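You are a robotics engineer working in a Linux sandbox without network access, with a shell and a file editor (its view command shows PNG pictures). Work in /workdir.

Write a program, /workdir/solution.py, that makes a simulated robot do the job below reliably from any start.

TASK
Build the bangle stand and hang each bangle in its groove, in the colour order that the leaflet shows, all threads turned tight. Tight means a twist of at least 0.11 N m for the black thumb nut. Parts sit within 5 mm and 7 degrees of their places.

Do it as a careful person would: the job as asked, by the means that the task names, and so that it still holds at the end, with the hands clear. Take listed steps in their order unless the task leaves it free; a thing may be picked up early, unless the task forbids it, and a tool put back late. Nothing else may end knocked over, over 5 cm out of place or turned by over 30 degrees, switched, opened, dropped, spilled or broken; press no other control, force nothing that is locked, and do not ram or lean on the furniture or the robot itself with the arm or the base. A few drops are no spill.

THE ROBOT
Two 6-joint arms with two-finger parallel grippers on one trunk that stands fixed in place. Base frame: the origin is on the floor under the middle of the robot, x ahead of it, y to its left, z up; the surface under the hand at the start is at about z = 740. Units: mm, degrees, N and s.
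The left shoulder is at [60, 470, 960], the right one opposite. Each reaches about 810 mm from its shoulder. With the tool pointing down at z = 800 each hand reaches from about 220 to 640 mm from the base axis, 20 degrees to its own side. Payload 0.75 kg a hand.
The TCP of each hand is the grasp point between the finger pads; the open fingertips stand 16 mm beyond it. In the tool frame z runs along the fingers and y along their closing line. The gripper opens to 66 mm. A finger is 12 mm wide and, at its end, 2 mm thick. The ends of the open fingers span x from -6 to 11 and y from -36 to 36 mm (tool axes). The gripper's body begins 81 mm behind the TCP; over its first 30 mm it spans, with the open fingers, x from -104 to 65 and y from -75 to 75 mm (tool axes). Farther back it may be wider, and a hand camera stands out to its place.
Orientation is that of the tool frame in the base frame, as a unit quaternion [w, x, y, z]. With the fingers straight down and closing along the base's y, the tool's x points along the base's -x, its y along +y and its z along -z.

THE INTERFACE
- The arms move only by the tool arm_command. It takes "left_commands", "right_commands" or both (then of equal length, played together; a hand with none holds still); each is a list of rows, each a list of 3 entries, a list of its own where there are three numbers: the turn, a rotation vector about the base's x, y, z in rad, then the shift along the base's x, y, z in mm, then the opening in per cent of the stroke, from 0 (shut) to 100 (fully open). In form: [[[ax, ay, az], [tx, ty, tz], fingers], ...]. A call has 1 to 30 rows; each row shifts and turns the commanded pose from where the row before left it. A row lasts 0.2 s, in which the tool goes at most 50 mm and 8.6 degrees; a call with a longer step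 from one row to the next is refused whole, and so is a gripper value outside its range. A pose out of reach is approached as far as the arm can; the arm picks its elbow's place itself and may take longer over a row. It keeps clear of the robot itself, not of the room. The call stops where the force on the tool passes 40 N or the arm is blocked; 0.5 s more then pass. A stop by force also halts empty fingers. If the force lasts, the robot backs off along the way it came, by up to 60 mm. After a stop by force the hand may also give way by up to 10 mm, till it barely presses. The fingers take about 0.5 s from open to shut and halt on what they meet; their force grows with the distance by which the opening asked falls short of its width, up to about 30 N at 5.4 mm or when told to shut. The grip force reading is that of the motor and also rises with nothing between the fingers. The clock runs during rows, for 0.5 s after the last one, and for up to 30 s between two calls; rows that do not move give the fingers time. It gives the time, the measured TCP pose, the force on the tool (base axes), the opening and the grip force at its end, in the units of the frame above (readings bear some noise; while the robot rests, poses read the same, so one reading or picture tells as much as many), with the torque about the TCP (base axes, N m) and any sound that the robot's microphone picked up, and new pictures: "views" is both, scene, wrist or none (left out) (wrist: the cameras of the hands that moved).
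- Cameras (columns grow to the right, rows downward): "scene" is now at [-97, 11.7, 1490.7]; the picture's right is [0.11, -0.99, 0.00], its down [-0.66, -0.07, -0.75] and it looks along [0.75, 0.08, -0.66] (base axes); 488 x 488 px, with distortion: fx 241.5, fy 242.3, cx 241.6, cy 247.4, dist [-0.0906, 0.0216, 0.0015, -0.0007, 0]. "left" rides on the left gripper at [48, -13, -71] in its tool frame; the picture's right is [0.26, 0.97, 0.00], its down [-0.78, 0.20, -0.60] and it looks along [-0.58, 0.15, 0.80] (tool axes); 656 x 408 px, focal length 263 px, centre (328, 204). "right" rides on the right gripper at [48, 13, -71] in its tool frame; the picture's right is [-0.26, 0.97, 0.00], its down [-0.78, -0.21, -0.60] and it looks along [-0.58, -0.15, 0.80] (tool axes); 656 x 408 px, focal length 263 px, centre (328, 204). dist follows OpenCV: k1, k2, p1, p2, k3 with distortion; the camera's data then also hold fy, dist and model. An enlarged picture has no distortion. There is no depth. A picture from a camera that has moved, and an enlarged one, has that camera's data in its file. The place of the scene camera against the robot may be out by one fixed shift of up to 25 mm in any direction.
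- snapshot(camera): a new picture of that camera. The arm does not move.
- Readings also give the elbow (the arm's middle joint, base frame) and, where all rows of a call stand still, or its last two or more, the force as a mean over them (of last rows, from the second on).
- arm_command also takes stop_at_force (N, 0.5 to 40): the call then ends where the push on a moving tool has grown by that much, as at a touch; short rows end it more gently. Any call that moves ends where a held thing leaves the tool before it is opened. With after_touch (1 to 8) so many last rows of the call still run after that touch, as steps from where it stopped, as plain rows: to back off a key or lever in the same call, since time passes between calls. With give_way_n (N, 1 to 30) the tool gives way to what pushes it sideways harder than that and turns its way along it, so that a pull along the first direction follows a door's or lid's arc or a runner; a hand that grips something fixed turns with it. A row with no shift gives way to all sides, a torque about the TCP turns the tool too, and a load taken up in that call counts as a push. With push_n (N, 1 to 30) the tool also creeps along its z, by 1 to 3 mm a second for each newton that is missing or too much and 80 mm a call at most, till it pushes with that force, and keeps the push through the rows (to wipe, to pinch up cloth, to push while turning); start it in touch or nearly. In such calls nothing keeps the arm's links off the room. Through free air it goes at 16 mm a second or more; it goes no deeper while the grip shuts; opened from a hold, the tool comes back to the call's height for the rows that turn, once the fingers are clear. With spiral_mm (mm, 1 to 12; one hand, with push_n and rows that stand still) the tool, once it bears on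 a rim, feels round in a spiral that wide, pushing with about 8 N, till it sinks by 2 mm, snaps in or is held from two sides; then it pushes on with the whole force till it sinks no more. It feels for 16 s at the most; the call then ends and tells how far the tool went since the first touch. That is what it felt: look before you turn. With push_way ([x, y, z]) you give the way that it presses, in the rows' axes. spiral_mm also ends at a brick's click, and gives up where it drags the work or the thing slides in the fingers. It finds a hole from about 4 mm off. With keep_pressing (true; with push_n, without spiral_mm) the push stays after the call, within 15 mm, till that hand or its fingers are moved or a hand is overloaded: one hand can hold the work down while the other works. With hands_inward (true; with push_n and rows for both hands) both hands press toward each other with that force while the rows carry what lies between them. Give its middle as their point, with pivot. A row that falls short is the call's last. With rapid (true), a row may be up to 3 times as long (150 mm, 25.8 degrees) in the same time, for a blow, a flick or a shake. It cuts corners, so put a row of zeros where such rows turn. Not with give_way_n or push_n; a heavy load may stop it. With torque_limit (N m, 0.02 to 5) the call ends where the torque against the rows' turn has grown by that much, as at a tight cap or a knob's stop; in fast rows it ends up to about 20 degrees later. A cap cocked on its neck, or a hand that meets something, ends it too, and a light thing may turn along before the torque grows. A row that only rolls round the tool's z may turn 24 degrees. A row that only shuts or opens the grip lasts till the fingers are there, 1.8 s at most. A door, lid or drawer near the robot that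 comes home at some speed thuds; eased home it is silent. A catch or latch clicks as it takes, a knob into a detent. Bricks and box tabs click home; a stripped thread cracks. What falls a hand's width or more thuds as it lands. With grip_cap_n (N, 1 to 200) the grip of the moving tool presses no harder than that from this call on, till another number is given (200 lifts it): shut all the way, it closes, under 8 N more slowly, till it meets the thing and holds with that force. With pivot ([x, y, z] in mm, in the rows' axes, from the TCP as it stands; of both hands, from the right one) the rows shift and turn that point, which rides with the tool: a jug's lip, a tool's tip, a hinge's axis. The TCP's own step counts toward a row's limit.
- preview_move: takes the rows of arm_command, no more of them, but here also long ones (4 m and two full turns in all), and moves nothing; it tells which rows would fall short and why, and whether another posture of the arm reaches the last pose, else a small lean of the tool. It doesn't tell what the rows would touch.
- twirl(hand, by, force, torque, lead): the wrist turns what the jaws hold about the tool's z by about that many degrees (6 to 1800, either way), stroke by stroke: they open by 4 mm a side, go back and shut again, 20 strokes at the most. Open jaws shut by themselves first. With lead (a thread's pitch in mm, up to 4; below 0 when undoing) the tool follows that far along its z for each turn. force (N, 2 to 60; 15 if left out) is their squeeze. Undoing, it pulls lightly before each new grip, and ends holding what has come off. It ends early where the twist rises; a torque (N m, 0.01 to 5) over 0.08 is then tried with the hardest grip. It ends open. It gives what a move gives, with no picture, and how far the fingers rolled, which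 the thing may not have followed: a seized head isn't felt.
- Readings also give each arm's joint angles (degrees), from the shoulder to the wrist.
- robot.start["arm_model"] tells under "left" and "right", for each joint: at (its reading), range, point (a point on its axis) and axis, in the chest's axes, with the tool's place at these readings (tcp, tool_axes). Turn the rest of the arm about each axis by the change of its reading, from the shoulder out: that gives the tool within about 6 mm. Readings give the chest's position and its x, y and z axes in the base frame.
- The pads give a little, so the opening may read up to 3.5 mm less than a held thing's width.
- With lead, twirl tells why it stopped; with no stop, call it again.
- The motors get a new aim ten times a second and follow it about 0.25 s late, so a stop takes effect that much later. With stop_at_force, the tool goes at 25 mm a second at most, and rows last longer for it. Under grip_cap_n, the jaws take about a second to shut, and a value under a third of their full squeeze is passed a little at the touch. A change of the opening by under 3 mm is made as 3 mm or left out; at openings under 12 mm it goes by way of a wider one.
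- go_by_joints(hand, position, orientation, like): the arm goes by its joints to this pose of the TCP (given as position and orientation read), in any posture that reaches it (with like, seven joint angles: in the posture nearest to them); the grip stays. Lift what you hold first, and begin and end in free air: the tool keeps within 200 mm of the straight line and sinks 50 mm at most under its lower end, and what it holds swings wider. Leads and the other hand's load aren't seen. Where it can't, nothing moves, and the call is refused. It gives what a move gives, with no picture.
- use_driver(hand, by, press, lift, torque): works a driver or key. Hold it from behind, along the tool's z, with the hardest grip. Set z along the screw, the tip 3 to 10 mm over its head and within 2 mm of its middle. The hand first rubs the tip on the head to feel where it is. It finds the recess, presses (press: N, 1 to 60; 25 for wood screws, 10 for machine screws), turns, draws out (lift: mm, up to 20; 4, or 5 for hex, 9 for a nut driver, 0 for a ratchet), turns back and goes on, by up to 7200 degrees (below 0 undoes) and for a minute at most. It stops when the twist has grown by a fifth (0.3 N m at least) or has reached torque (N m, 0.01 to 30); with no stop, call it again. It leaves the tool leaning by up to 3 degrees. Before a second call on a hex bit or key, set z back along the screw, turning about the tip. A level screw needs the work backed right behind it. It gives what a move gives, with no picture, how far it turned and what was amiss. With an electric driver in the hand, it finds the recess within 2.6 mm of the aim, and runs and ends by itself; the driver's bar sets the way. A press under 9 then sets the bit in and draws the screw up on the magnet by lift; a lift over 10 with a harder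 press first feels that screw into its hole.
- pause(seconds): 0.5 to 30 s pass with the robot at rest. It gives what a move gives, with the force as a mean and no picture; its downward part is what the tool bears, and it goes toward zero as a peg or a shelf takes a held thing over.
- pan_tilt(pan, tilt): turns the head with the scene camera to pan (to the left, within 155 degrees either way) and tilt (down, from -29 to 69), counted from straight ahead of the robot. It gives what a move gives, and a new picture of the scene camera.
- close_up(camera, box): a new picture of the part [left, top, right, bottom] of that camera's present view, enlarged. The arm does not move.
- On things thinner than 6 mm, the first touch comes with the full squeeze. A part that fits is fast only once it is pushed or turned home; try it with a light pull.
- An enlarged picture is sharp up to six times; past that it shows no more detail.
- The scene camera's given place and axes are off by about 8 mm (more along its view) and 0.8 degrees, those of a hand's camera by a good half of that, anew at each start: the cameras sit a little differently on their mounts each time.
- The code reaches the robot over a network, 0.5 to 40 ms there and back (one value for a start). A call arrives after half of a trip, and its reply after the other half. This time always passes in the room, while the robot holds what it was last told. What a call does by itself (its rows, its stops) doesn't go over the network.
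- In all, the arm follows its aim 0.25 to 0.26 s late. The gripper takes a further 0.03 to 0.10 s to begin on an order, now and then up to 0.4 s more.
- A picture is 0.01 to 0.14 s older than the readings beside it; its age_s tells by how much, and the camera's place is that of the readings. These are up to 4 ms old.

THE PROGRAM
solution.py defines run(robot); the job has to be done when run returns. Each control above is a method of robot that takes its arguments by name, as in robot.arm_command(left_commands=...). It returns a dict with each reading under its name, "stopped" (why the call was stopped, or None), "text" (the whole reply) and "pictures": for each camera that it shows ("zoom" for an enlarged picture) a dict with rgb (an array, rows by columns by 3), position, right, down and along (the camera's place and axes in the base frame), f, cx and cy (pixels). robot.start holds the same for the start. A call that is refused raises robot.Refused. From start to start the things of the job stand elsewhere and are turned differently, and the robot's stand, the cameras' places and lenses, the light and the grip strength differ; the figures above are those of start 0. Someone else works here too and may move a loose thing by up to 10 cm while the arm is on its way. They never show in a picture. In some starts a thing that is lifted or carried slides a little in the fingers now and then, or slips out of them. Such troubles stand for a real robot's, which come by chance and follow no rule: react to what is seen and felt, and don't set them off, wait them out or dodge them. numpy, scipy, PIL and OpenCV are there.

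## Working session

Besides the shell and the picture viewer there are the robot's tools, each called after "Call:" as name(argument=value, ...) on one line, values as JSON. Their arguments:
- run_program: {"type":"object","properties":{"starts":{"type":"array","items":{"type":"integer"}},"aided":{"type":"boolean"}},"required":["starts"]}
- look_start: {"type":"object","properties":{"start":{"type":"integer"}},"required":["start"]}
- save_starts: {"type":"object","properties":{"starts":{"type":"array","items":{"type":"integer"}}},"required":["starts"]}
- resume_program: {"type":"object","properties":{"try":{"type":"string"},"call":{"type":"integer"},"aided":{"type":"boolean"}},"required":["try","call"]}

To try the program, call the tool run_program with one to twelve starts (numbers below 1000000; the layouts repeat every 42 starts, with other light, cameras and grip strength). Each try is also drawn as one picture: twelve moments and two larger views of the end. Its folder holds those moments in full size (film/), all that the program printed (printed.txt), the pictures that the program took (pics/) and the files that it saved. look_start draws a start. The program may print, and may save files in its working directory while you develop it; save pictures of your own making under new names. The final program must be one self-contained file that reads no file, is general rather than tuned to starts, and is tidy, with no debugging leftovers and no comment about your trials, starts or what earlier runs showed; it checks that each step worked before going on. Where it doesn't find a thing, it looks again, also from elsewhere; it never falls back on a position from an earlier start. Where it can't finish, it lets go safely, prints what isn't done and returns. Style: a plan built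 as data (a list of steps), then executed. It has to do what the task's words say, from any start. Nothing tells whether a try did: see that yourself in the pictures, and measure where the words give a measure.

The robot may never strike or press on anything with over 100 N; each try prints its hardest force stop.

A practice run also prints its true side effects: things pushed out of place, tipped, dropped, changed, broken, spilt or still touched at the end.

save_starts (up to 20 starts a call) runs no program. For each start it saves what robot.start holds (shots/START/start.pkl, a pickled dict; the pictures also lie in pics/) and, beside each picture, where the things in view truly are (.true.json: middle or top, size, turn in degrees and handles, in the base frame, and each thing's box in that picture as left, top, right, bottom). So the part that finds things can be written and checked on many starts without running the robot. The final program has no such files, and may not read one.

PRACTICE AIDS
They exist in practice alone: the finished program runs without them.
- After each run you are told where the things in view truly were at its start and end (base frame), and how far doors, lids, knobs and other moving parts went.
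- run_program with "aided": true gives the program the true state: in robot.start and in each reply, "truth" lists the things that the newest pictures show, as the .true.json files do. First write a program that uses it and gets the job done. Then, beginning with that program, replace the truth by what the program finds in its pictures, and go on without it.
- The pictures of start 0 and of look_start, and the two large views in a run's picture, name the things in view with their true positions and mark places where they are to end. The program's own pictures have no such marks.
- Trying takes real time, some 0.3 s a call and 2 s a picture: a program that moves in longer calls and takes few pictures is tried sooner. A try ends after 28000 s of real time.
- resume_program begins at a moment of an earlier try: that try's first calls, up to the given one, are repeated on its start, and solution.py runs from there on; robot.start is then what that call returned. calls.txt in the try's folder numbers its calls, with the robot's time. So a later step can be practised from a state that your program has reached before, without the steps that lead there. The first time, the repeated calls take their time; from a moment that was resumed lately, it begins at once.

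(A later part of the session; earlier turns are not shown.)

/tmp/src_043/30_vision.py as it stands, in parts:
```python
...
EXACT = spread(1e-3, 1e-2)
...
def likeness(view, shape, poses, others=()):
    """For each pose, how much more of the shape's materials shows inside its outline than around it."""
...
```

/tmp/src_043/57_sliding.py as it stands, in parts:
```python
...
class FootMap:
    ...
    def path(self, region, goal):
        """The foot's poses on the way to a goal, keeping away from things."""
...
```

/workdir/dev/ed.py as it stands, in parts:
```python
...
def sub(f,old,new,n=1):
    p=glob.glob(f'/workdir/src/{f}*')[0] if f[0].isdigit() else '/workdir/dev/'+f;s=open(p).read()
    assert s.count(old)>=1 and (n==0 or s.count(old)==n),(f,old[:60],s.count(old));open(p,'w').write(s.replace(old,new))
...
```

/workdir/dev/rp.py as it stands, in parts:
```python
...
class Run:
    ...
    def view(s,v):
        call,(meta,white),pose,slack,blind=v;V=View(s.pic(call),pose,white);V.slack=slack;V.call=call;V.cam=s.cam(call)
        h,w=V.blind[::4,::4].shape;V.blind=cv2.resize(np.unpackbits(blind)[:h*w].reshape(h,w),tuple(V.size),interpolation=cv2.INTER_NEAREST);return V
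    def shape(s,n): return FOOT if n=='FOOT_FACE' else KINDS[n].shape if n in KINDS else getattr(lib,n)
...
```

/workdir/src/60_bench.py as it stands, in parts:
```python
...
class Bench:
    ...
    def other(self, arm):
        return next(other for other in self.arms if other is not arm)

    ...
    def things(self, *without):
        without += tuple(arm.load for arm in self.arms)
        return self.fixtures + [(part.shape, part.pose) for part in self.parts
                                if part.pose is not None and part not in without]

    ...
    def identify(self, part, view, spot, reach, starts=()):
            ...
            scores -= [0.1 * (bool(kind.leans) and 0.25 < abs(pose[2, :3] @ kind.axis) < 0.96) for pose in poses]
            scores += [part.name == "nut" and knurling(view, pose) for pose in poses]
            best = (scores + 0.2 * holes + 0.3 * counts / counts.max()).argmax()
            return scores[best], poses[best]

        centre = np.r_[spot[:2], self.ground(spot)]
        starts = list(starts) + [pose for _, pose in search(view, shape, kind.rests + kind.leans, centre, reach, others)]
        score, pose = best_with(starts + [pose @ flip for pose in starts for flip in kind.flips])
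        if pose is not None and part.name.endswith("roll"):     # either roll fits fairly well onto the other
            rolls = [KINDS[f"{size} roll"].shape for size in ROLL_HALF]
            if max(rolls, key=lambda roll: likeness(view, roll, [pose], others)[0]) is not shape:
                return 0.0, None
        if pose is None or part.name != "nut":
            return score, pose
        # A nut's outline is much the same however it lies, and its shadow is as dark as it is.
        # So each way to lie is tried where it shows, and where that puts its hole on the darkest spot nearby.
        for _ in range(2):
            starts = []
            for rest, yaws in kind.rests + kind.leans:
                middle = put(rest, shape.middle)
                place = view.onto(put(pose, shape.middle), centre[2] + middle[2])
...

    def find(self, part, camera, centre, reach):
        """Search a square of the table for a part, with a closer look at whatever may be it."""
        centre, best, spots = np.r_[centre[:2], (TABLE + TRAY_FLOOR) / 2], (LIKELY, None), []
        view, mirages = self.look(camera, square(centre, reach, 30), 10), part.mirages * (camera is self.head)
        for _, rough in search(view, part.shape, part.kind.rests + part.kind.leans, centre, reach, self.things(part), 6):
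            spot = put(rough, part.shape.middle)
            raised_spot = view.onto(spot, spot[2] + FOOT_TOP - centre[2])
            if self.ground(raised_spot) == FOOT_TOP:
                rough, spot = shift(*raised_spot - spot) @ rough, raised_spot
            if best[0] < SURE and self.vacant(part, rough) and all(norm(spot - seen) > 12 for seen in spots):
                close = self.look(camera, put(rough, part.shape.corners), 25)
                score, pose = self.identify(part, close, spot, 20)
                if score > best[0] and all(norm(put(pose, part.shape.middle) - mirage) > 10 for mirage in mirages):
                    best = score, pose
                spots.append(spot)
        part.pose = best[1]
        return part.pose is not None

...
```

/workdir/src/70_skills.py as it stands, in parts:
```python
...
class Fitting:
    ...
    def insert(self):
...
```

```bash
cd /workdir/dev; cat ed.py | head -40; cat > /tmp/e1.py <<'EOF'
from ed import *
sub('60','''        if pose is not None and part.name.endswith("roll"):     # either roll fits fairly well onto the other
            rolls = [KINDS[f"{size} roll"].shape for size in ROLL_HALF]
            if max(rolls, key=lambda roll: likeness(view, roll, [pose], others)[0]) is not shape:
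                return 0.0, None
''','')
sub('60','''    def find(self, part, camera, centre, reach):''','''    def mistaken(self, part, view, pose):
        """Whether a find is a mirage, or the other roll: either roll fits fairly well onto the other."""
        if view.slack is not EXACT:
            pass
    def find(self, part, camera, centre, reach):''') if False else None
EOF
grep -n "def likeness" -A32 ../src/30_vision.py; cat rp.py
```

```text
"dev: sub(file-prefix, old, new)"
import glob
def sub(f,old,new,n=1):
    p=glob.glob(f'/workdir/src/{f}*')[0] if f[0].isdigit() else '/workdir/dev/'+f;s=open(p).read()
    assert s.count(old)>=1 and (n==0 or s.count(old)==n),(f,old[:60],s.count(old));open(p,'w').write(s.replace(old,new))
def between(f,a,b,new):
    p=glob.glob(f'/workdir/src/{f}*')[0];s=open(p).read();i=s.index(a);j=s.index(b,i+1) if b else len(s);open(p,'w').write(s[:i]+new+s[j:])
283:def likeness(view, shape, poses, others=()):
284-    """For each pose, how much more of the shape's materials shows inside its outline than around it."""
285-    maps, scores = [evidence(view, skin, others, view.depth(poses[0][:3, 3])) for skin in shape.skins], []
286-    for pose in poses:
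287-        centre = put(pose, shape.middle)
288-        patterns = templates(shape, pose, view, centre, 1.0)
289-        pixels = view.project(plane_points(level(centre), len(patterns[0]) // 2, 1.0))
290-        scores.append(sum((sample(image, pixels) * pattern).sum() for image, pattern in zip(maps, patterns)))
291-    return np.array(scores)
292-
293-
294-def darkness(view, shape, pose, shifts):
295-    """For each shift of a shape, how much darker the picture is in its hole than around it; None if it shows none."""
296-    marks = shape.skins[0].marks
297-    lips = put(pose, marks(put(inv(pose), view.eye))[:, :3]) if marks else []
298-    if not len(lips):
299-        return None
300-    rings = (shifts[:, None] + lips.mean(0) + size * (lips - lips.mean(0)) for size in (0.5, 1.8))
301-    inside, around = (sample(view.image, view.project(ring)).mean(-1) for ring in rings)
302-    return 1 - np.minimum(np.median(inside, axis=1) / np.maximum(np.percentile(around, 20, axis=1), 1), 1)
303-
304-
305-def hollowness(view, shape, pose):
306-    """Above zero if the picture is dark where the shape has a hole, and below if it is not."""
307-    dark = darkness(view, shape, pose, np.zeros((1, 3)))
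308-    return 0.0 if dark is None else dark[0] - 0.2
309-
310-
311-def onto_hole(view, shape, pose, reach):
312-    """The pose shifted on the level, within reach, so that the shape's hole lies on the darkest spot."""
313-    shifts = plane_points(IDENTITY, reach, 1.0).reshape(-1, 3)
314-    dark = darkness(view, shape, pose, shifts)
315-    return pose if dark is None else shift(*shifts[dark.argmax()]) @ pose
"dev: replay of the matches of a real run"
import sys,pickle;sys.path.insert(0,'/workdir/dev')
import lib
from lib import *
from io_ import *
class Run:
    def __init__(s,name):
        s.dir='/workdir/runs/'+name;s.L=loadrun(s.dir);s.M=pickle.load(open(s.dir+'/matches.pkl','rb'))
        s.base=min([v[0] for m in s.M for v in m[3]] or [0]);s.base=0 if s.base<len(s.L) and s.base<10 else s.find_base()
    def find_base(s):
        import re
        return int(re.search(r'\(call (\d+)',open(s.dir+('/log.txt' if int(s.dir.split('runs/')[1][:3])>36 else '/printed.txt')).read()).group(1))
    def pic(s,call):
        return rgb(dict(next(iter(s.L[call-s.base][2]['pictures'].values()))))
    def cam(s,call): return s.L[call-s.base][1]['camera']
    def view(s,v):
        call,(meta,white),pose,slack,blind=v;V=View(s.pic(call),pose,white);V.slack=slack;V.call=call;V.cam=s.cam(call)
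        h,w=V.blind[::4,::4].shape;V.blind=cv2.resize(np.unpackbits(blind)[:h*w].reshape(h,w),tuple(V.size),interpolation=cv2.INTER_NEAREST);return V
    def shape(s,n): return FOOT if n=='FOOT_FACE' else KINDS[n].shape if n in KINDS else getattr(lib,n)
    def get(s,i):
        step,who,G,V,O,reaches,d=s.M[i]
        return [Guess(s.shape(g[0]),g[1],g[2],g[3]) for g in G],[s.view(v) for v in V],[(s.shape(n),p) for n,p in O],reaches
    def where(s,name=None,who=None,call=None,cam=None):
        return [i for i,m in enumerate(s.M) if (name is None or m[2][0][0].endswith(name)) and (who is None or m[1] in who.split()) and (call is None or call in [v[0] for v in m[3]]) and (cam is None or s.cam(m[3][0][0]) in cam)]
    def truth(s,call,name):
        for n,k,r in s.L[call-s.base::-1]:
            t=r.get('truth');t=t.get('things',t) if isinstance(t,dict) else t
            f=[x for x in t or [] if name in x['name']]
            if f: return f
    def mark(s,i):
        from rec import Rec
        class R: start={};Refused=Exception
        rb=Rec(R());return rb.load(s.dir.split('runs/')[1]+f'/mark_{i}.pkl')
def show(G,V,O,D=None,H=408):
    return np.hstack([cv2.resize(draw(v,[(g.shape,m@g.pose) for g in G],others=[(s,m@p) for s,p in O]),None,fx=H/v.size[1],fy=H/v.size[1],interpolation=cv2.INTER_AREA) for v,m in zip(V,D or [IDENTITY]*len(V))])
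def found(G,v,O,reach,D=IDENTITY,sc=1,only=None):
    im=cv2.resize(np.clip(v.image,0,255).astype(np.uint8)[...,::-1],None,fx=sc,fy=sc,interpolation=cv2.INTER_CUBIC)
    for n,p,k,f,nn,o in traces(G,v,D,O,reach):
        if only is not None and n!=only: continue
        for a,b,kk in zip(v.project(put(D@G[n].pose,p)),f,k):
            a,b=(tuple(np.round(((x+.5)*sc-.5)*8).astype(int)) for x in (a,b));c=[(0,0,255),(255,0,0),(0,255,0)][kk];cv2.line(im,a,b,c,1,cv2.LINE_AA,3);cv2.circle(im,b,10,c,-1,cv2.LINE_AA,3)
    return im
```

```bash
cd /workdir; ls -d */ | tr '\n' ' ' | cut -c1-600; ls runs 2>/dev/null | tail -5; cat dev/trial.py
```

```text
dev/ old/ pics/ runs/ shots/ src/ start0/ 
043_start319
043_start320
043_start322
043_start324
043_start329
"dev: runs the plan with logging"
import sys,os,time,pickle,traceback;sys.path.insert(0,'/workdir/dev')
os.environ['OMP_NUM_THREADS']=os.environ['OPENBLAS_NUM_THREADS']='1'
import lib
from lib import *
from rec import Rec
cv2.setNumThreads(1)
S={'rb':None,'n':0,'step':'','matches':[]}
def say(*a): print(f"  {S['rb'].calls():4d}",*a,flush=True)
def r1(v): return np.round(np.asarray(v,float),1).tolist()
def name_of(shape): return next((n for n,k in KINDS.items() if k.shape is shape),None) or next((n for n in('FULL_HOLDER','TRAY','POST_HOLDER','RACK','SIGN_HOLDER','LEAFLET') if getattr(lib,n) is shape),'?')
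def wrapm(cls,name):
    def deco(f):
        old=getattr(cls,name);setattr(cls,name,lambda *a,**k:f(old,*a,**k))
    return deco
@wrapm(View,'__init__')
def _(old,self,p,pose,white): old(self,p,pose,white);self.call=S['rb'].calls();self.meta=({k:p[k] for k in('f','cx','cy')},white)
@wrapm(lib,'match')
def _(old,guesses,views,others=(),reaches=(12,6,3,2)):
    d=old(guesses,views,others,reaches);S['last']=guesses[0].all=(guesses,views,others,d)
    S['matches'].append((S['step'],next(n for n in (sys._getframe(i).f_code.co_name for i in range(2,9)) if n not in('fit','<listcomp>','_','<lambda>','<genexpr>','best_fit','best_with')),[(name_of(g.shape),g.start,g.doubt,g.about,g.pose,g.share,g.count) for g in guesses],[(v.call,v.meta,v.pose,v.slack,np.packbits(v.blind[::4,::4])) for v in views],[(name_of(s),p) for s,p in others if name_of(s)!='?'],reaches,d))
    return d
def overlay(tag):
    guesses,views,others,d=S['last'];ims=[]
    for v,m in zip(views,d):
        items=[(g.shape,m@g.pose) for g in guesses];ims.append(cv2.resize(draw(v,items,others=[(s,m@p) for s,p in others]),None,fx=408/v.size[1],fy=408/v.size[1],interpolation=cv2.INTER_AREA))
    cv2.imwrite(f"o{S['rb'].calls():04d}_{tag}.jpg",np.hstack(ims),[1,88])
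@wrapm(Bench,'measure')
def _(old,self,arm,part,pose,name,doubt):
    g,d=old(self,arm,part,pose,name,doubt);G,_,_,D=S['last']=g.all;T=self.target(name);rel=inv(T)@likest(part.kind,g.pose,T)
    say('measure',[(round(float(x.share),2),int(x.count)) for x in G],'chg',r1(apart(g.pose,pose)),'at',r1(rel[:3,3]),r1(deg(rotvec(rel))),'drift',[r1(norm(put(m,g.about)-g.about)) for m in D],'par',r1(apart(G[1].pose,G[1].start)));overlay(name.replace(' ','_'));return g,d
@wrapm(Bench,'sight_part')
def _(old,self,arm,part):
    P=part.pose;seen=old(self,arm,part);G,V,O,D=S['last'];g=Guess(part.shape,seen,EXACT).fit(V,O,(2,))
    say('sight_part',r1(put(seen,part.shape.middle)-put(P,part.shape.middle)),r1(apart(seen,P)[1]),round(g.share,2),g.count);overlay('take');return seen
@wrapm(Bench,'find')
def _(old,self,part,cam,c,reach):
    r=old(self,part,cam,c,reach);say('find',part.name,r1(c),r and (r1(part.pose[:3,3]),r1(part.pose[2,:3])));return r
@wrapm(Bench,'identify')
def _(old,self,part,view,spot,reach,starts=()):
    r=old(self,part,view,spot,reach,starts);say('  identify',part.name,r1(spot),round(r[0],2));return r
@wrapm(Bench,'locate_foot')
def _(old,self,expected=None):
    P=self.foot.pose;old(self,expected);g=S['last'][0][0]
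    if self.foot.pose is not P or g.share<.6: say('foot',r1(self.foot.pose[:2,3]),r1(yaw_of(self.foot.pose[:3,0])),round(g.share,2),'vs expected',r1(apart(self.foot.pose,P if expected is None else expected)))
@wrapm(Arm,'sight')
def _(old,self,*a):
    P=self.pose;ok=old(self,*a);g=S['last'][0][0];res=[]
    for q,rd,m,i in self.sights:
        c,_=self.camera_slopes(q,rd);res.append(r1(apart(m,c)))
    say('sight',self.hand,ok,round(g.share,2),g.count,'chg',r1(apart(P,self.pose)),'res',res if len(res)==8 else res[-1:]);return ok
@wrapm(Arm,'settle')
def _(old,self,pose,point=None,**k):
    c=S['rb'].calls();local=np.zeros(3) if point is None else put(inv(pose),point);m0=twist(pose@inv(self.pose),put(self.pose,local))
    ok=old(self,pose,point,**k);m=twist(pose@inv(self.pose),put(self.pose,local))
    if S['rb'].calls()>c: say('settle',r1(-m0[3:]),'->',r1(-m[3:]),r1(deg(norm(m[:3]))),'n',S['rb'].calls()-c,'' if ok else 'NO')
    return ok
@wrapm(Arm,'go')
def _(old,self,free=True,**o):
    if self.load and free and not o and len(self.rows)>=10 and S.get('drop') and S['step'] not in S['dropped'] and S['step'].startswith('put'):
        S['dropped'].add(S['step']);fam=self.load.name.split()[-1];k=int(S['rng'].integers(3,min(28,len(self.rows)-2)))
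        at=self.pose[:3,3]+np.sum([x[1] for x in self.rows[:k]],0)
        if S['rng'].random()<S['drop'].get(fam,0) and at[0]>S['bench'].edge[0,3]+50:
            rows=self.rows[:k]+[[a,b,100*min(66,self.width+8)/66] for a,b,c in self.rows[k:k+2]];self.rows=[]
            S['rb'].arm_command(**{self.hand+'_commands':rows});rp=S['rb'].arm_command(**{self.hand+'_commands':[[[0,0,0],[0,0,0],0]]})
            for a in self.arms: a.read(rp)
            self.command=self.sent=self.aim(self.q,0);raise Stopped(f'DROP {self.load.name} at {at.round()}')
    r=old(self,free,**o)
    if o.get('rapid') and not free: say('stroke w',self.width,'Mz',self.moment[2],'off',r1((self.pose-self.links_at(S['end']) [-1])[:3,3]))
    return r
@wrapm(lib,'stroke')
def _(old,arm,tools,**o):
    c=len(S['rb'].log);r=old(arm,tools,**o);say('stroke',len(tools),round(float(r[0]),2),bool(r[1]),[x[2].get('stopped')[:70] for x in S['rb'].log[c:] if x[2].get('stopped') and 'torque' not in x[2]['stopped']]);return r
@wrapm(Arm,'follow')
def _(old,self,path,rapid=False): S['end']=path[-1];return old(self,path,rapid)
@wrapm(Arm,'grip')
def _(old,self,*a): w=old(self,*a);say('grip',w);return w
@wrapm(Bench,'travel')
def _(old,self,arm,pose,*a):
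    t=time.process_time();old(self,arm,pose,*a);say('travel',arm.hand,r1(pose[:3,3]),'tilt',round(angle_between(pose[:3,2],-EZ)),'q',deg(arm.q).round().astype(int).tolist(),'off',r1((arm.pose-pose)[:3,3]))
@wrapm(lib,'slide_foot')
def _(old,bench,arm,grasp,path):
    say('slide',arm.hand,r1(grasp.pose[:3,3]),'to',r1(path[-1][:2,3]),r1(yaw_of(path[-1][:3,0])),len(path));old(bench,arm,grasp,path)
@wrapm(lib,'turning_range')
def _(old,bench,nut): r=old(bench,nut);say('turning',r[0].hand,r[1],r1(r[2][[0,-1]]));return r
def picture(b,tag):
    v=b.head.look(np.vstack([square(p[:3,3],140) for s,p in b.fixtures if s is TRAY]),0);cv2.imwrite(f'{tag}.jpg',draw(v,[t for t in b.things() if t[0] is not RACK],sc=2.5))
def find_mark(start,marks):
    import re
    best=[]
    for m in marks:
        txt=open('/workdir/runs/'+m.split('/')[0]+('/log.txt' if int(m[:3])>36 else '/printed.txt')).read();i=int(m.split('_')[-1][:-4])
        best.append((abs(int(re.search(r'== %d .*sim (\d+)'%(i+1),txt).group(1))-start['t']),m))
    print(sorted(best));assert min(best)[0]<2;return min(best)[1]
def trial(steps=None,mark=None,attempts=6,budget=4500,drop=None):
    def run(robot):
        rb=S['rb']=Rec(robot);t0=time.time();lib.ATTEMPTS=attempts
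        first_step=0;out=sys.stdout;sys.stdout=open('log.txt','w')
        if robot.start['t']<1: b=Bench(rb)
        else:
            path=find_mark(robot.start,mark);b=rb.load(path);first_step=int(path.split('_')[-1][:-4])+1;print('resumed',path)
            for p in b.parts: p.mirages=[];p.kind=KINDS[p.name];p.shape=p.kind.shape
            for a in b.arms: a.arms=b.arms;a.goal=getattr(a,'goal',IDENTITY);a.failures=[]
        S.update(drop=drop,dropped=set(),bench=b,rng=np.random.default_rng(int(1000*abs(robot.start['left_position'][1]))))
        try:
            for i,st in enumerate(PLAN+[HANDS_AWAY]):
                if i<first_step or steps and not steps(i,st): continue
                S['step']=st.title;t=next((r['t'] for _,_,r in rb.log[::-1] if 't' in r),0);print(f'== {i} {st.title} (call {rb.calls()}, sim {t:.0f}, real {time.time()-t0:.0f}, cpu {time.process_time():.0f})',flush=True)
                ok=carry_out(b,st,robot.Refused)
                if st.action is survey and ok: picture(b,'survey')
                if not ok:
                    print('GAVE UP');S['bad']=S.get('bad',0)+1
                    if S['bad']>2 or not(i==6 or i>=13): break
                    with suppress(Trouble): recover(b);rest_hands(b)
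                if time.time()-t0>budget: print('OUT OF TIME');break
                rb.mark(str(i),b)
        except Exception: traceback.print_exc(file=sys.stdout)
        finally: rb.save();pickle.dump(S['matches'],open('matches.pkl','wb'))
        print('real',round(time.time()-t0),flush=True);sys.stdout=out
        L=open('log.txt').read().split('\n');print('\n'.join(list(dict.fromkeys(l.replace('Trying to ','').replace(' in its place','')[:90] for l in L if l[:1] not in(' ','=','')))[-9:]))
    return run
```

```bash
cd /workdir/dev; cat > /tmp/e1.py <<'EOF'
import sys;sys.path.insert(0,'/workdir/dev')
from ed import *
sub('60','''        if pose is not None and part.name.endswith("roll"):     # either roll fits fairly well onto the other
            rolls = [KINDS[f"{size} roll"].shape for size in ROLL_HALF]
            if max(rolls, key=lambda roll: likeness(view, roll, [pose], others)[0]) is not shape:
                return 0.0, None
''','')
sub('60','''    def find(self, part, camera, centre, reach):''','''    def mistaken(self, part, view, pose):
        """Whether a roll that has been found is more like the other roll, which fits fairly well onto it."""
        rolls, others = [KINDS[f"{size} roll"].shape for size in ROLL_HALF], self.things(part)
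        return part.shape in rolls and part.shape is not max(rolls, key=lambda roll: likeness(view, roll, [pose], others))

    def find(self, part, camera, centre, reach):''')
sub('60','''                if score > best[0] and all(norm(put(pose, part.shape.middle) - mirage) > 10 for mirage in mirages):
''','''                if (score > best[0] and not self.mistaken(part, close, pose)
                        and all(norm(put(pose, part.shape.middle) - mirage) > 10 for mirage in mirages)):
''')
EOF
python /tmp/e1.py; cd /workdir/runs; for s in 310 316 329; do echo "## $s"; grep -n "does not go in" 043_start$s/log.txt; done; grep -n "== 7 " -A75 043_start329/log.txt | cut -c1-220
```

```text
## 310
143:Trying to put the short post in its place: the short post does not go in
## 316
119:Trying to put the short post in its place: the short post does not go in
145:Trying to put the short post in its place: the short post does not go in
168:Trying to put the short post in its place: the short post does not go in
207:Trying to put the middling post in its place: the middling post does not go in
## 329
126:Trying to put the short post in its place: the short post does not go in
93:== 7 put the short post in its place (call 178, sim 170, real 434, cpu 34)
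94-   179 travel right [283.4, -174.3, 1036.3] tilt 44 q [56, -26, 131, -4, 31, -1] off [1.3, 0.1, 2.9]
95-   181 sight right True 1.0 239 chg [1.0, 0.0] res [[0.5, 0.1]]
96-   182 travel left [625.6, 326.0, 843.4] tilt 39 q [18, 30, 99, -29, 13, 39] off [-1.5, 0.1, 0.0]
97-   183 sight_part [-1.6, 1.7, 1.0] 2.3 0.67 83
98-   186 settle [-1.4, -1.1, 0.4] -> [-0.3, 0.0, 1.1] 0.4 n 1 
99-   187 grip 15.1
100-   190 travel left [428.4, -12.2, 842.2] tilt 40 q [46, 42, 78, 45, 40, -76] off [-0.5, -1.3, 2.7]
101-   194 measure [(0.72, 148), (0.99, 441)] chg [3.3, 1.2] at [-3.1, -1.2, 38.0] [-0.4, -0.2, -1.3] drift [1.7, 0.4, 0.6] par [0.2, 0.0]
102-   198 settle [-1.2, -1.7, 2.5] -> [-0.3, 0.9, -2.1] 0.4 n 3 NO
103-   201 measure [(0.57, 117), (0.98, 394)] chg [0.4, 0.3] at [1.2, 0.3, 19.1] [0.1, -0.5, -0.2] drift [1.6, 0.5, 0.7] par [0.0, 0.0]
104-   207 settle [-0.2, 1.2, -0.4] -> [-1.6, 0.9, -0.7] 0.6 n 6 NO
105-   211 settle [-1.6, 0.9, 5.8] -> [0.8, -1.9, 4.7] 0.8 n 4 NO
106-   214 settle [-3.2, 1.4, -1.6] -> [-0.3, 0.2, -0.7] 0.3 n 2 
107-   217 measure [(0.57, 112), (0.98, 396)] chg [0.5, 1.0] at [-0.2, -0.3, 19.8] [-0.8, 0.6, 0.5] drift [1.2, 0.5, 0.7] par [0.5, 0.2]
108-   219 settle [0.3, -0.2, 0.3] -> [-0.3, -0.2, 0.8] 0.9 n 2 
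109-   223 settle [-0.3, -0.2, 7.3] -> [0.4, -1.0, 3.0] 1.5 n 4 NO
110-   227 settle [-1.2, -0.4, -0.5] -> [-0.6, 0.7, -1.2] 0.4 n 3 
111-   230 measure [(0.6, 119), (0.98, 397)] chg [0.5, 0.7] at [0.3, 0.6, 20.0] [0.6, -0.4, -0.2] drift [1.7, 0.4, 0.7] par [0.2, 0.0]
112-   234 settle [-0.7, -0.6, 0.5] -> [-0.2, -0.2, 0.4] 0.8 n 4 
113-   238 settle [-0.2, -0.2, 6.9] -> [0.9, -1.4, 4.5] 0.8 n 4 NO
114-   242 settle [0.3, -0.3, 2.2] -> [-1.3, 1.4, -2.3] 0.6 n 3 NO
115-   245 measure [(0.51, 107), (0.98, 386)] chg [0.3, 0.1] at [1.0, 1.4, 18.7] [0.3, -0.4, -0.3] drift [1.6, 0.4, 0.6] par [0.1, 0.0]
116-   248 settle [-1.3, 2.0, -0.8] -> [-0.0, -0.0, 0.0] 0.5 n 3 
117-   252 settle [-0.0, -0.0, 6.5] -> [1.1, -1.7, 4.4] 0.8 n 4 NO
118-   255 settle [-1.3, -0.1, -2.8] -> [0.1, -0.2, -0.2] 0.1 n 2 
119-   258 measure [(0.58, 116), (0.98, 402)] chg [0.3, 0.1] at [-0.3, -0.4, 21.0] [-0.1, 0.1, 0.0] drift [2.0, 0.4, 0.5] par [0.1, 0.0]
120-   264 settle [1.3, -0.4, 1.5] -> [-1.2, -0.0, 0.4] 0.9 n 6 NO
121-   268 settle [-1.2, -0.0, 6.9] -> [0.5, -0.5, 4.8] 0.5 n 4 NO
122-   272 settle [-2.3, 2.1, -1.3] -> [-0.0, -0.2, 1.6] 0.4 n 3 
123-   275 measure [(0.62, 123), (0.98, 401)] chg [0.4, 0.2] at [-0.2, 0.3, 22.6] [-0.3, 0.2, 0.0] drift [1.6, 0.4, 0.5] par [0.1, 0.0]
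124-   279 settle [-1.2, -0.1, 3.1] -> [-0.2, -0.2, 0.7] 0.6 n 4 
125-   283 settle [-0.2, -0.2, 7.2] -> [0.2, -2.0, 4.3] 1.2 n 4 NO
126-Trying to put the short post in its place: the short post does not go in
127-   288 measure [(0.56, 96), (0.98, 389)] chg [0.6, 0.4] at [-1.5, -0.7, 17.1] [-0.8, -0.1, -0.2] drift [1.5, 0.4, 0.5] par [0.1, 0.0]
128-   292 settle [-0.8, -0.1, -3.3] -> [-0.3, 1.5, -1.5] 0.4 n 3 NO
129-   295 measure [(0.56, 113), (0.98, 397)] chg [0.4, 0.3] at [1.1, 0.1, 19.3] [0.1, -0.2, 0.2] drift [1.8, 0.4, 0.5] par [0.1, 0.0]
130-   301 settle [-0.0, 1.1, -0.2] -> [0.0, -0.9, 1.5] 1.0 n 6 NO
131-   305 settle [0.0, -0.9, 8.0] -> [0.2, -0.8, 4.1] 0.7 n 4 NO
132-   309 settle [-1.5, 0.8, 0.8] -> [1.6, -0.7, 1.6] 0.4 n 3 NO
133-   312 measure [(0.59, 117), (0.98, 405)] chg [0.6, 0.1] at [-0.2, -1.7, 23.1] [-0.3, 0.1, 0.2] drift [1.7, 0.4, 0.6] par [0.1, 0.0]
134-   318 settle [1.7, -0.3, 3.6] -> [-0.8, 0.8, -0.4] 0.7 n 6 NO
135-   322 settle [-0.8, 0.8, 6.1] -> [0.1, -0.8, -1.0] 0.2 n 4 NO
136-   327 measure [(0.74, 79), (0.97, 323)] chg [0.4, 0.2] at [-1.2, -0.3, 0.9] [-0.1, 0.1, 0.1] drift [1.5, 0.3, 0.5] par [0.1, 0.0]
137-   332 measure [(0.7, 265), (0.98, 393)] chg [1.5, 0.2] at [-1.1, -0.0, 0.9] [-0.2, -0.0, 0.1] drift [1.3, 0.4, 0.6] par [0.1, 0.0]
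138-== 8 put the middling post in its place (call 332, sim 276, real 728, cpu 44)
139-   333 travel left [643.8, 461.4, 893.3] tilt 39 q [1, 24, 99, 13, 18, -15] off [-1.4, -0.1, -0.1]
140-   334 sight_part [-1.4, 1.9, 1.1] 1.3 0.62 93
141-   337 grip 15.0
142-   340 travel left [433.2, 68.2, 892.1] tilt 40 q [39, 29, 91, 47, 45, -83] off [0.0, -2.2, 0.5]
143-   344 measure [(0.79, 263), (0.99, 533)] chg [2.3, 0.9] at [-2.1, -0.2, 36.2] [0.4, -0.3, -1.0] drift [1.0, 0.4, 0.7] par [0.1, 0.0]
144-   348 settle [-0.3, -1.4, 0.9] -> [-1.7, 0.3, 0.4] 0.6 n 3 NO
145-   351 measure [(0.72, 234), (0.99, 485)] chg [1.5, 0.1] at [0.0, 2.3, 19.9] [0.4, -0.3, -0.3] drift [0.9, 0.7, 0.4] par [0.4, 0.1]
146-   357 settle [-2.3, 0.2, 0.4] -> [0.4, 2.2, -0.9] 0.8 n 6 NO
147-   361 settle [0.4, 2.2, 5.6] -> [-0.9, 0.2, 0.1] 1.3 n 4 NO
148-   366 measure [(0.7, 199), (0.99, 488)] chg [1.6, 0.7] at [-0.7, -0.0, 0.6] [-0.3, 0.5, 0.4] drift [1.0, 0.5, 0.7] par [0.2, 0.0]
149-   371 measure [(0.61, 366), (0.99, 512)] chg [1.6, 0.4] at [-0.8, 0.0, 1.3] [-0.3, 0.0, 0.3] drift [0.8, 0.5, 0.7] par [0.1, 0.0]
150-== 9 put the tall post in its place (call 371, sim 309, real 833, cpu 47)
151-   372 travel left [635.3, 394.1, 943.2] tilt 39 q [10, 19, 96, -2, 25, 6] off [-1.3, 0.7, 0.1]
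152-   373 sight_part [-2.9, 2.1, 2.2] 3.1 0.75 105
153-   377 settle [0.4, -1.4, 1.0] -> [-0.4, -0.3, 0.1] 0.5 n 2 
154-   378 grip 15.1
155-   381 travel left [433.9, 143.5, 942.1] tilt 40 q [56, 15, 104, -46, 44, 82] off [1.7, 0.8, -0.8]
156-   385 measure [(0.85, 292), (1.0, 225)] chg [3.4, 0.8] at [0.7, -3.9, 35.2] [0.6, -0.2, -0.5] drift [0.7, 0.4, 0.6] par [0.2, 0.0]
157-   389 settle [1.4, 1.2, 1.5] -> [0.7, -1.0, 0.6] 0.3 n 3 NO
158-   392 measure [(0.84, 294), (1.0, 233)] chg [0.5, 0.3] at [-1.1, -0.3, 21.3] [0.3, 0.2, 0.0] drift [0.8, 0.5, 0.3] par [0.1, 0.1]
159-   398 settle [0.3, -1.1, 1.8] -> [1.0, 0.4, 0.5] 0.7 n 6 NO
160-   402 settle [1.0, 0.4, 7.0] -> [-0.3, -0.7, 0.6] 1.3 n 4 NO
161-   407 measure [(0.83, 243), (1.0, 261)] chg [1.7, 0.8] at [-0.6, -0.3, 1.5] [0.3, 0.4, 0.1] drift [0.3, 0.6, 0.5] par [0.1, 0.0]
162-   412 measure [(0.72, 355), (1.0, 277)] chg [1.9, 0.5] at [-0.8, 0.1, 1.6] [0.0, 0.2, 0.4] drift [0.9, 0.6, 0.7] par [0.2, 0.1]
163-== 10 put the low roll in its place (call 412, sim 341, real 937, cpu 49)
164-   413 travel left [559.7, 524.1, 812.6] tilt 30 q [-16, 43, 78, 29, 74, 57] off [0.2, 0.9, 2.9]
165-   414   identify long roll [556.2, 494.6, 763.3] 2.1
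166-   414 sight_part [-1.9, 2.5, 0.4] 1.0 0.93 167
167-   417 settle [-0.3, 0.5, 1.2] -> [0.1, -0.4, 0.2] 0.4 n 1 
168-   418 grip 31.5
```

```bash
cd /workdir; grep -rl spiral old dev runs/*/calls.txt 2>/dev/null | head; cat src/50_robot.py
```

```text
# --------------------------------------------------------- arms and cameras

STICK = rad([0.27, 0.62, 0.3, 0.15, 0.12, 0.3])      # the lag that it takes to move each joint
SAG = rad([0, -0.18, -0.07, -0.8, -1.2, 0])          # the lag that each N m of gravity adds
STIFFNESS = np.array([43, 280, 230, 50, 42, 10.4])   # N m per rad
FULL_OPENING, FULL_GRIP = 66.0, 200.0


def limited(info, noise):
    """The information that is left of a measurement once noise of this covariance is added."""
    return info @ np.linalg.inv(np.eye(len(info)) + noise @ info)


def window(camera, pose, points, margin):
    """The box of a camera's plain picture that holds these points, in the picture's own proportions."""
    local = put(inv(pose), points)
    flat = local[:, :2] / np.maximum(local[:, 2:], 1)
    k1, k2 = camera.get("dist", (0, 0))[:2]
    r2 = np.minimum((flat ** 2).sum(1, keepdims=True), 2)
    pixels = camera["f"] * flat * (1 + k1 * r2 + k2 * r2 ** 2) + [camera["cx"], camera["cy"]]
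    size = np.array(camera["rgb"].shape[1::-1], float)
    low, high = np.clip(pixels.min(0), 0, size), np.clip(pixels.max(0), 0, size)
    pad = 2 * margin * camera["f"] / max(np.median(local[:, 2]), 30)
    half = size / 2 * np.clip(((high - low + pad) / size).max(), 1 / 6, 1)
    middle = np.clip((low + high) / 2, half, size - half)
    return [float(v) for v in np.clip(np.r_[middle - half, middle + half], 0, np.tile(size, 2))]


class Head:
    """The scene camera. It stays still and fixes the frame in which all places are told."""

    def __init__(self, robot):
        self.robot, self.camera = robot, robot.start["pictures"]["scene"]
        self.pose, self.white = camera_pose(self.camera), white_point(self.camera["rgb"])

    def look(self, points, margin=25.0):
        reply = self.robot.close_up(camera="scene", box=window(self.camera, self.pose, points, margin))
        return View(reply["pictures"]["zoom"], self.pose, self.white)


class Arm:
    """One arm with its camera. Poses are true ones: the readings, corrected by what the camera has shown.

    Motions are queued by line, follow and jaws, and run by go.
    """

    def __init__(self, robot, hand, arms):
        self.robot, self.hand, self.arms = robot, hand, arms
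        self.error, self.error_cov, self.sights = NO_ERROR.copy(), np.diag(ERROR_SD ** 2), []
        self.camera = robot.start["pictures"][hand]
        self.white = white_point(self.camera["rgb"])
        self.opening, self.squeeze, self.lean, self.rows = FULL_OPENING, FULL_GRIP, np.zeros(6), []
        self.load, self.held, self.grasp = None, None, None
        self.goal, self.failures = IDENTITY, []
        self.read(robot.start)
        self.mount = frame((inv(self.reading) @ camera_pose(self.camera))[:3, :3], [47.8, 12.8 * SIDE[hand], -70.7])
        self.command = self.sent = self.aim(self.q, 0)

    def read(self, reply):
        w, x, y, z = reply[self.hand + "_orientation"]
        self.q = self.end = rad(np.delete(reply[self.hand + "_joint angles"], 2))
        told = frame(Rotation.from_quat([x, y, z, w]).as_matrix(), reply[self.hand + "_position"])
        self.reading = frame(blend(told, links(self.hand, self.q)[-1], 0.5)[:3, :3], told[:3, 3])
        self.width, self.moment = reply[self.hand + "_width"], np.array(reply[self.hand + "_moment"])

    def corrected(self, q, reading):
        return self.links_at(q)[-1] @ inv(links(self.hand, q)[-1]) @ reading

    def links_at(self, q):
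        return true_links(self.hand, q, self.error)

    @property
    def pose(self):
        return self.corrected(self.q, self.reading)

    @property
    def shoulder(self):
        return SHOULDER[self.hand] + self.error[6:9]

    def true_mount(self):
        return self.mount @ frame(rot(self.error[19:22]), self.error[22:25])

    def bodies(self, q=None, width=None):
        """The fingers, palm, forearm and upper arm as (shape, pose) pairs: now, or at other joint angles."""
        frames = self.links_at(self.q if q is None else q)
        tool = self.pose if q is None else frames[-1]
        return [(fingers(round(width or self.width)), tool), (PALM[self.hand], tool),
                (ARM_LINK, frames[2]), (ARM_LINK, frames[1])]

    def joints_for(self, pose):
        """The readings at which the tool truly is at this pose; None if it cannot get there."""
        reading = frame(pose[:3, :3], pose[:3, 3] - self.error[6:9] - 25 * unit(pose[:3, 3] - self.shoulder))
        for _ in range(4):
            q = solve_joints(self.hand, reading)
            if q is None:
                return None
            reading = reading @ inv(self.links_at(q)[-1]) @ pose
        return solve_joints(self.hand, reading)

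    def allows(self, q, spare=0.0):
        """Whether joint angles are within their range by some degrees, and keep the hand off the robot's deck."""
        if q is None or (q < JOINT_RANGE[:, 0] + rad(spare)).any() or (q > JOINT_RANGE[:, 1] - rad(spare)).any():
            return False
        return (put(links(self.hand, q)[-1], HAND_POINTS[self.hand])[:, ::2] - DECK).max(1).min() > 3 * spare

    def deck_edge(self):
        """The true x of the deck's edge, between the arms."""
        q = solve_joints(self.hand, tool_pose([240, 0, 860]))
        return DECK[0] + (self.links_at(q)[-1] - links(self.hand, q)[-1])[0, 3]

    def slopes(self, q, point):
        """The twist at a point for a unit turn of each joint."""
        axes, origins = joint_axes(self.hand, self.links_at(q))
        return np.c_[axes, np.cross(axes, point - origins)].T

    # The camera

    def look(self, points=None, margin=15.0):
        if points is None:
            picture = self.robot.snapshot(camera=self.hand)["pictures"][self.hand]
        else:
            area = window(self.camera, self.pose @ self.true_mount(), points, margin)
            picture = self.robot.close_up(camera=self.hand, box=area)["pictures"]["zoom"]
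        view = View(picture, self.pose @ self.true_mount(), self.white)
        view.cover(fingers(round(self.width)), self.pose, 2.0)
        return view

    def sight_fingers(self):
        """Learn how the camera sits on the hand from views of the fingertips against a light ground."""
        for opening in (FULL_OPENING, 26):
            width = self.jaws(opening).go().width
            self.fit_fingers(self.look(put(self.pose, [[3, -width / 2, 12], [3, width / 2, 12]]), 16), width)
        self.jaws(FULL_OPENING).go()

    def fit_fingers(self, view, width):
        view.pose, view.blind[:] = self.true_mount(), 0
        tips = Shape(Skin([finger(side, width, 18) for side in (-1, 1)], is_dark, DARK_HUE))
        starts = [shift(*depth * unit(tips.middle - view.eye)) for depth in (-6, 0, 6)]
        starts = [shift(*put(slide_onto(tips, start, view, 90), tips.middle) - tips.middle) for start in starts]
        guesses = [Guess(tips, start, spread(0.5, 5), view.eye).fit([view], (), (8, 5, 3, 2, 1)) for start in starts]
        guess = max(guesses, key=lambda guess: guess.share)
        if guess.share > 0.7:
            self.sights.append((None, None, inv(guess.pose) @ view.pose, limited(guess.info, spread(0.15, 0.15))))
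            self.calibrate()

    def camera_slopes(self, q, reading):
        """The camera's pose (in the tool's frame, if q is None) and its twist for a unit of each error."""
        if q is None:
            camera = self.true_mount()
            return camera, np.c_[np.zeros((6, 19)), np.kron(np.eye(2), camera[:3, :3])]
        camera, frames = self.corrected(q, reading) @ self.true_mount(), self.links_at(q)
        joints = self.slopes(q, camera[:3, 3]).T
        base = np.c_[np.eye(3), np.cross(np.eye(3), camera[:3, 3] - frames[0][:3, 3])]
        slides = [np.r_[0, 0, 0, way] for way in (EX, EY, EZ, frames[1][:3, 2], frames[2][:3, 2], frames[4][:3, 2])]
        sags = joints[1:] * gravity_torque(self.hand, q)[1:, None]
        return camera, np.vstack([joints, slides[:3], base[:2], slides[3:], sags,
                                  np.kron(np.eye(2), camera[:3, :3].T)]).T

    def sight(self, shape, pose, others=()):
        """Learn the arm's errors from a view of a shape whose pose is known. Returns whether it was seen."""
        noise, (_, slopes) = spread(0.06, 0.35), self.camera_slopes(self.q, self.reading)
        prior = slopes @ self.error_cov @ slopes.T + noise
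        doubt = self.camera["f"] * np.sqrt(np.trace(prior[:3, :3]) + np.trace(prior[3:, 3:]) / 200 ** 2)
        view = self.look() if doubt > 6 else self.look(put(pose, shape.corners), 20)
        starts = [pose]
        if doubt > 6:
            way = unit(put(pose, shape.middle) - view.eye)
            starts = (slide_onto(shape, shift(*depth * way) @ turn_about(view.eye, rad(roll) * way) @ pose, view,
                                 min(90, 2.5 * doubt)) for depth, roll in product((0, -20, 20), (0, -4, 4)))
        reaches = (24, 12, 6, 4, 3) if doubt > 6 else (14, 7, 4, 3)
        guess = best_fit((Guess(shape, start, 2 * prior, view.eye).fit([view], others, reaches) for start in starts), 0.95)
        if guess.count < 60 or guess.share < 0.82:
            return False
        motion = pose @ inv(guess.pose)
        turn = np.kron(np.eye(2), motion[:3, :3])
        self.sights.append((self.q, self.reading, motion @ view.pose, limited(turn @ guess.info @ turn.T, noise)))
        self.calibrate()
        return True

    def calibrate(self):
        for _ in range(3):
            total, push = np.diag(ERROR_SD ** -2), -self.error / ERROR_SD ** 2
            for q, reading, measured, info in self.sights:
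                camera, slopes = self.camera_slopes(q, reading)
                miss = twist(measured @ inv(camera), camera[:3, 3])
                weight = info / max(1.0, np.sqrt(abs(miss @ info @ miss) / 16))
                total, push = total + slopes.T @ weight @ slopes, push + slopes.T @ weight @ miss
            self.error = self.error + np.linalg.solve(total, push)
        self.error_cov = np.linalg.inv(total)

    # Motion

    def aim(self, q, lean):
        """The command that brings the soft joints to rest at q, each pulled the way that lean says."""
        return links(self.hand, q + SAG * gravity_torque(self.hand, q) + STICK * lean)[-1]

    def towards(self, command, rapid=False):
        """Queue the rows that take the command there."""
        start, (distance, angle) = self.command, apart(self.command, command)
        parts = int(max(distance / 49, angle / 8.5) / (3 if rapid else 1)) + 1
        for part in range(1, parts + 1):
            pose = blend(start, command, part / parts)
            self.rows.append([rotvec(pose @ inv(self.command)).tolist(), (pose - self.command)[:3, 3].tolist(),
                              100 * self.opening / FULL_OPENING])
            self.command = pose
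        return self

    def follow(self, path, rapid=False):
        for q in path:
            self.lean = np.clip((q - self.end) / rad(0.12), -1, 1)
            self.end = q
            self.towards(self.aim(q, self.lean), rapid)
        return self

    def line(self, pose, step=20.0):
        """Queue a straight line; where it leaves the arm's reach, the joints turn evenly instead."""
        here = self.links_at(self.end)[-1]
        distance, angle = apart(here, pose)
        count = int(max(distance / step, angle / min(6.5, step / 2))) + 1
        path = [self.joints_for(blend(here, pose, i / count)) for i in range(1, count + 1)]
        if not self.allows(path[-1]):
            self.cancel()
            raise Trouble(f"the {self.hand} arm cannot reach {pose[:3, 3].round()}")
        if not all(self.allows(q) for q in path) or np.abs(np.diff([self.end] + path, axis=0)).max() > rad(25):
            path = np.linspace(self.end, path[-1], count + 1)[1:]
        return self.follow(path)

    def wait(self):
        return self.towards(self.command)

    def jaws(self, opening):
        self.opening = float(np.clip(opening, 0, FULL_OPENING))
        return self.wait()

    def go(self, free=True, **options):
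        """Run the queue, and read both arms: an idle one creeps.

        After a move through free air, the joints' lag tells where the command really is.
        """
        before, rows, self.rows = self.q, self.rows, []
        for start in range(0, len(rows), 30):
            reply = self.robot.arm_command(**{self.hand + "_commands": rows[start:start + 30]}, **options)
            for arm in self.arms:
                arm.read(reply)
            if reply["stopped"]:
                self.command = self.sent = self.reading
                raise Stopped(f"the {self.hand} arm was stopped: {reply['stopped']}")
            if "out of reach" in reply["text"]:
                self.command = self.sent = self.aim(self.q, 0)
                raise Trouble(f"the {self.hand} arm fell short of where it was sent")
        aimed = solve_joints(self.hand, self.command)
        if free and aimed is not None:
            lag = aimed - self.q - SAG * gravity_torque(self.hand, self.q)
            sliding = (np.abs(self.lean) == 1) & (np.abs(self.q - before) > rad(0.15))
            expected = np.where(sliding, STICK * self.lean, np.clip(lag, -STICK, STICK))
            self.command = links(self.hand, aimed - 0.6 * (lag - expected))[-1]
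        self.sent, self.lean = self.command, np.zeros(6)
        if self.load and not self.holds():
            raise Trouble(f"the {self.load.name} has slipped out of the {self.hand} hand")
        return self

    def holds(self):
        return self.opening == 0 and self.width > 0.3 * self.grasp.width

    def cancel(self):
        self.rows, self.command, self.end = [], self.sent, self.q

    def relax(self):
        """Queue the command under which the arm rests where it is."""
        return self.towards(self.aim(self.q, 0))

    def push(self, pose, force, point):
        """Go to a pose, or press toward it with this force at a point."""
        q = self.joints_for(pose)
        if q is not None:
            strain = self.slopes(q, point)[3:].T @ force / 1000 / STIFFNESS
            self.towards(self.aim(q + strain, np.clip((q - self.q) / rad(0.12), -1, 1))).go(free=False)

    def settle(self, pose, point=None, within=0.8, turn_within=0.8, tries=6, weights=(1, 1, 1), free=True):
        """Nudge the sticking joints till a point that rides with the tool is where it is at this pose."""
        local, extra = np.zeros(3) if point is None else put(inv(pose), point), np.zeros(6)
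        scale = np.r_[np.full(3, 1 / rad(turn_within)), 1.5 * np.array(weights) / within]
        for attempt in range(tries + 1):
            here = self.pose
            miss = twist(pose @ inv(here), put(here, local))
            good = norm(miss[3:] * weights) < within and deg(norm(miss[:3])) < turn_within
            if good or attempt == tries:
                return good
            change, before = fewest_joints(self.slopes(self.q, put(here, local)) * scale[:, None], miss * scale), self.q
            self.lean = np.sign(change)
            self.towards(self.aim(self.q + change + extra * (extra * change > 0), self.lean)).go(free)
            extra = (np.abs(self.q - before) < rad(0.05)) * (extra + np.clip(change, -rad(0.12), rad(0.12)))

    def grip(self, force=FULL_GRIP):
        """Shut the jaws, and tell how wide they stay."""
        options = {} if force == self.squeeze else {"grip_cap_n": force}
        self.squeeze = force
        return self.jaws(0).go(free=False, **options).width


def fewest_joints(slopes, miss):
    """The change of the joints that makes up for a miss; each joint that moves adds some scatter of its own."""
    options = []
    for choice in range(1, 64):
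        used, change = (choice >> np.arange(6)) & 1 == 1, np.zeros(6)
        part = slopes[:, used]
        change[used] = np.linalg.solve(part.T @ part + np.eye(used.sum()) / rad(3) ** 2, part.T @ miss)
        options.append((norm(slopes @ change - miss) ** 2 + norm(part * rad(0.1)) ** 2, change))
    return min(options, key=first)[1]
```

```bash
cd /workdir; cat dev/rec.py; grep -n "^== [5-9] " runs/043_start316/log.txt; sed -n 84,120p runs/043_start316/log.txt | cut -c1-200; head -3 runs/043_start329/calls.txt; sed -n 176,181p runs/043_start329/calls.txt | cut -c1-150
```

```text
import pickle,numpy as np,io
def statics():
    import lib
    out={}
    def walk(n,o,d):
        if type(o).__name__ in('Shape','Kind'):
            out[n]=o
            if type(o).__name__=='Kind': walk(n+'.shape',o.shape,d)
        elif isinstance(o,dict) and d<2:
            for k,v in o.items(): walk(f'{n}[{k}]',v,d+1)
    for n,o in vars(lib).items():
        if n.isupper(): walk(n,o,0)
    return out
class Rec:
    "logs every call"
    def __init__(s,robot):
        s._r=robot;s.log=[('start',{},s._strip(robot.start))];s.start=robot.start;s.Refused=robot.Refused;s.base=0
    def _strip(s,r):
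        o={k:v for k,v in r.items() if k!='pictures'}
        o['pictures']={c:{k:v for k,v in p.items() if k!='rgb'} for c,p in r.get('pictures',{}).items()}
        return o
    def __getattr__(s,n):
        f=getattr(s._r,n)
        def g(**k):
            r=f(**k);s.log.append((n,k,s._strip(r)));return r
        return g
    def save(s): pickle.dump(s.log,open('log.pkl','wb'))
    def calls(s): return s.base+len(s.log)-1
    def mark(s,name,obj):
        names={id(o):n for n,o in statics().items()}
        class P(pickle.Pickler):
            def persistent_id(_,o): return 'robot' if o is s else names.get(id(o))
        P(open(f'mark_{name}.pkl','wb')).dump((s.calls(),obj))
    def load(s,path):
        class U(pickle.Unpickler):
            def persistent_load(_,i): return s if i=='robot' else statics()[i]
        s.base,obj=U(open('/workdir/runs/'+path,'rb')).load();return obj
48:== 5 set the foot where both arms reach it (call 77, sim 78, real 218, cpu 22)
72:== 6 put the sign in its place (call 131, sim 124, real 353, cpu 29)
89:== 7 put the short post in its place (call 176, sim 160, real 440, cpu 31)
177:== 8 put the middling post in its place (call 474, sim 366, real 1074, cpu 64)
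229:== 9 put the tall post in its place (call 666, sim 492, real 1445, cpu 74)
   157 measure [(0.95, 259), (0.96, 298)] chg [0.9, 0.5] at [0.8, -0.1, 13.0] [-0.4, 0.6, 0.3] drift [1.2, 0.4, 0.8] par [0.0, 0.0]
   162 settle [0.5, 0.7, 2.5] -> [0.2, -0.1, -1.3] 0.8 n 5 
   166 settle [0.2, -0.1, 5.2] -> [-0.6, -0.7, -1.8] 1.1 n 4 NO
   171 measure [(0.9, 150), (0.95, 283)] chg [0.3, 0.7] at [-0.5, 0.2, 1.1] [-0.5, 0.4, 0.4] drift [1.0, 0.4, 0.5] par [0.2, 0.0]
   176 measure [(0.82, 234), (0.98, 332)] chg [1.2, 0.7] at [-0.7, 0.4, 1.0] [-0.3, 0.6, 0.0] drift [0.8, 0.3, 0.6] par [0.1, 0.0]
== 7 put the short post in its place (call 176, sim 160, real 440, cpu 31)
   177 travel right [537.2, -254.6, 1036.3] tilt 44 q [9, 30, 61, 47, 86, -90] off [-0.2, 0.2, -0.0]
   179 sight right True 0.99 218 chg [0.3, 0.1] res [[0.5, 0.1]]
   180 travel left [621.8, 231.0, 843.2] tilt 39 q [29, 42, 78, -40, 34, 65] off [-0.7, 0.3, 3.5]
   181 sight_part [0.2, 2.4, 1.4] 1.9 0.81 95
   185 settle [0.2, 0.4, 2.5] -> [0.4, -0.4, 0.8] 0.7 n 3 
   189 settle [-1.2, 2.6, -2.7] -> [-0.1, 0.5, -0.9] 0.5 n 3 
   190 grip 15.1
   193 travel left [457.0, -44.1, 842.2] tilt 40 q [57, 46, 69, -33, 32, 51] off [-4.4, -5.0, 2.5]
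   197 measure [(0.65, 121), (0.98, 457)] chg [1.5, 2.0] at [-7.5, -0.0, 39.9] [-1.7, 0.9, -1.5] drift [1.2, 0.4, 0.8] par [0.2, 0.0]
   201 settle [-1.3, -0.7, -1.7] -> [0.9, -0.7, -0.7] 0.4 n 3 NO
   204 measure [(0.53, 93), (0.92, 409)] chg [1.5, 0.3] at [-0.0, -1.5, 21.9] [-0.3, -0.1, 0.2] drift [1.1, 0.3, 0.5] par [0.2, 0.0]
   206 settle [1.3, -0.8, 2.4] -> [-0.3, -0.2, 0.0] 0.8 n 2 
   210 settle [-0.3, -0.2, 6.5] -> [1.0, -2.0, 6.1] 0.8 n 4 NO
   214 measure [(0.56, 101), (0.91, 369)] chg [1.1, 0.5] at [-0.5, 0.8, 18.9] [0.3, 0.4, 0.7] drift [1.0, 0.2, 0.4] par [0.2, 0.0]
   220 settle [-0.9, -0.0, -0.6] -> [-0.7, -0.0, -0.7] 0.1 n 6 NO
   224 settle [-0.7, -0.0, 5.8] -> [0.8, -1.1, 5.6] 0.6 n 4 NO
   226 settle [-0.6, -0.1, -2.0] -> [0.3, 0.9, -1.1] 0.3 n 1 
   229 measure [(0.56, 99), (0.92, 377)] chg [0.2, 0.1] at [0.8, 0.2, 19.9] [0.3, -0.3, -0.0] drift [1.5, 0.2, 0.3] par [0.1, 0.0]
   233 settle [-0.2, -0.0, 6.9] -> [4.0, -0.6, 7.2] 0.3 n 4 NO
   235 settle [2.6, 2.8, -0.8] -> [-0.1, 0.9, -0.7] 0.7 n 1 
   238 measure [(0.55, 97), (0.92, 374)] chg [0.2, 0.1] at [0.6, 0.7, 20.2] [0.6, 0.0, 0.4] drift [1.4, 0.2, 0.3] par [0.2, 0.0]
   244 settle [0.1, 1.6, 0.7] -> [0.0, -1.6, 1.7] 0.5 n 6 NO
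   248 settle [0.0, -1.6, 8.2] -> [1.3, -2.2, 6.5] 0.9 n 4 NO
   252 measure [(0.54, 92), (0.91, 377)] chg [0.4, 0.7] at [0.4, 0.1, 19.4] [0.3, -0.6, 0.3] drift [1.4, 0.3, 0.3] par [0.0, 0.0]
   254 settle [0.9, -0.0, -0.1] -> [0.3, 0.1, 0.1] 0.9 n 2 
   258 settle [0.3, 0.1, 6.6] -> [0.2, -1.8, 4.4] 0.4 n 4 NO
   262 measure [(0.56, 97), (0.92, 400)] chg [1.4, 0.1] at [-0.7, -1.3, 22.1] [-0.0, 0.2, 0.2] drift [1.2, 0.3, 0.4] par [0.3, 0.2]
   268 settle [-0.0, -0.8, 2.6] -> [0.4, -0.3, 1.1] 1.0 n 6 NO
   272 settle [0.4, -0.3, 7.6] -> [0.8, -2.4, 6.0] 0.7 n 4 NO
Trying to put the short post in its place: the short post does not go in
   273 foot [492.2, 10.1] 60.9 0.55 vs expected [0.0, 0.0]
1 2.8 s arm_command
2 5.0 s arm_command
3 5.0 s close_up
176 169.6 s close_up
177 169.7 s close_up
178 169.8 s close_up
179 173.1 s arm_command
180 173.1 s close_up
181 173.2 s close_up
```

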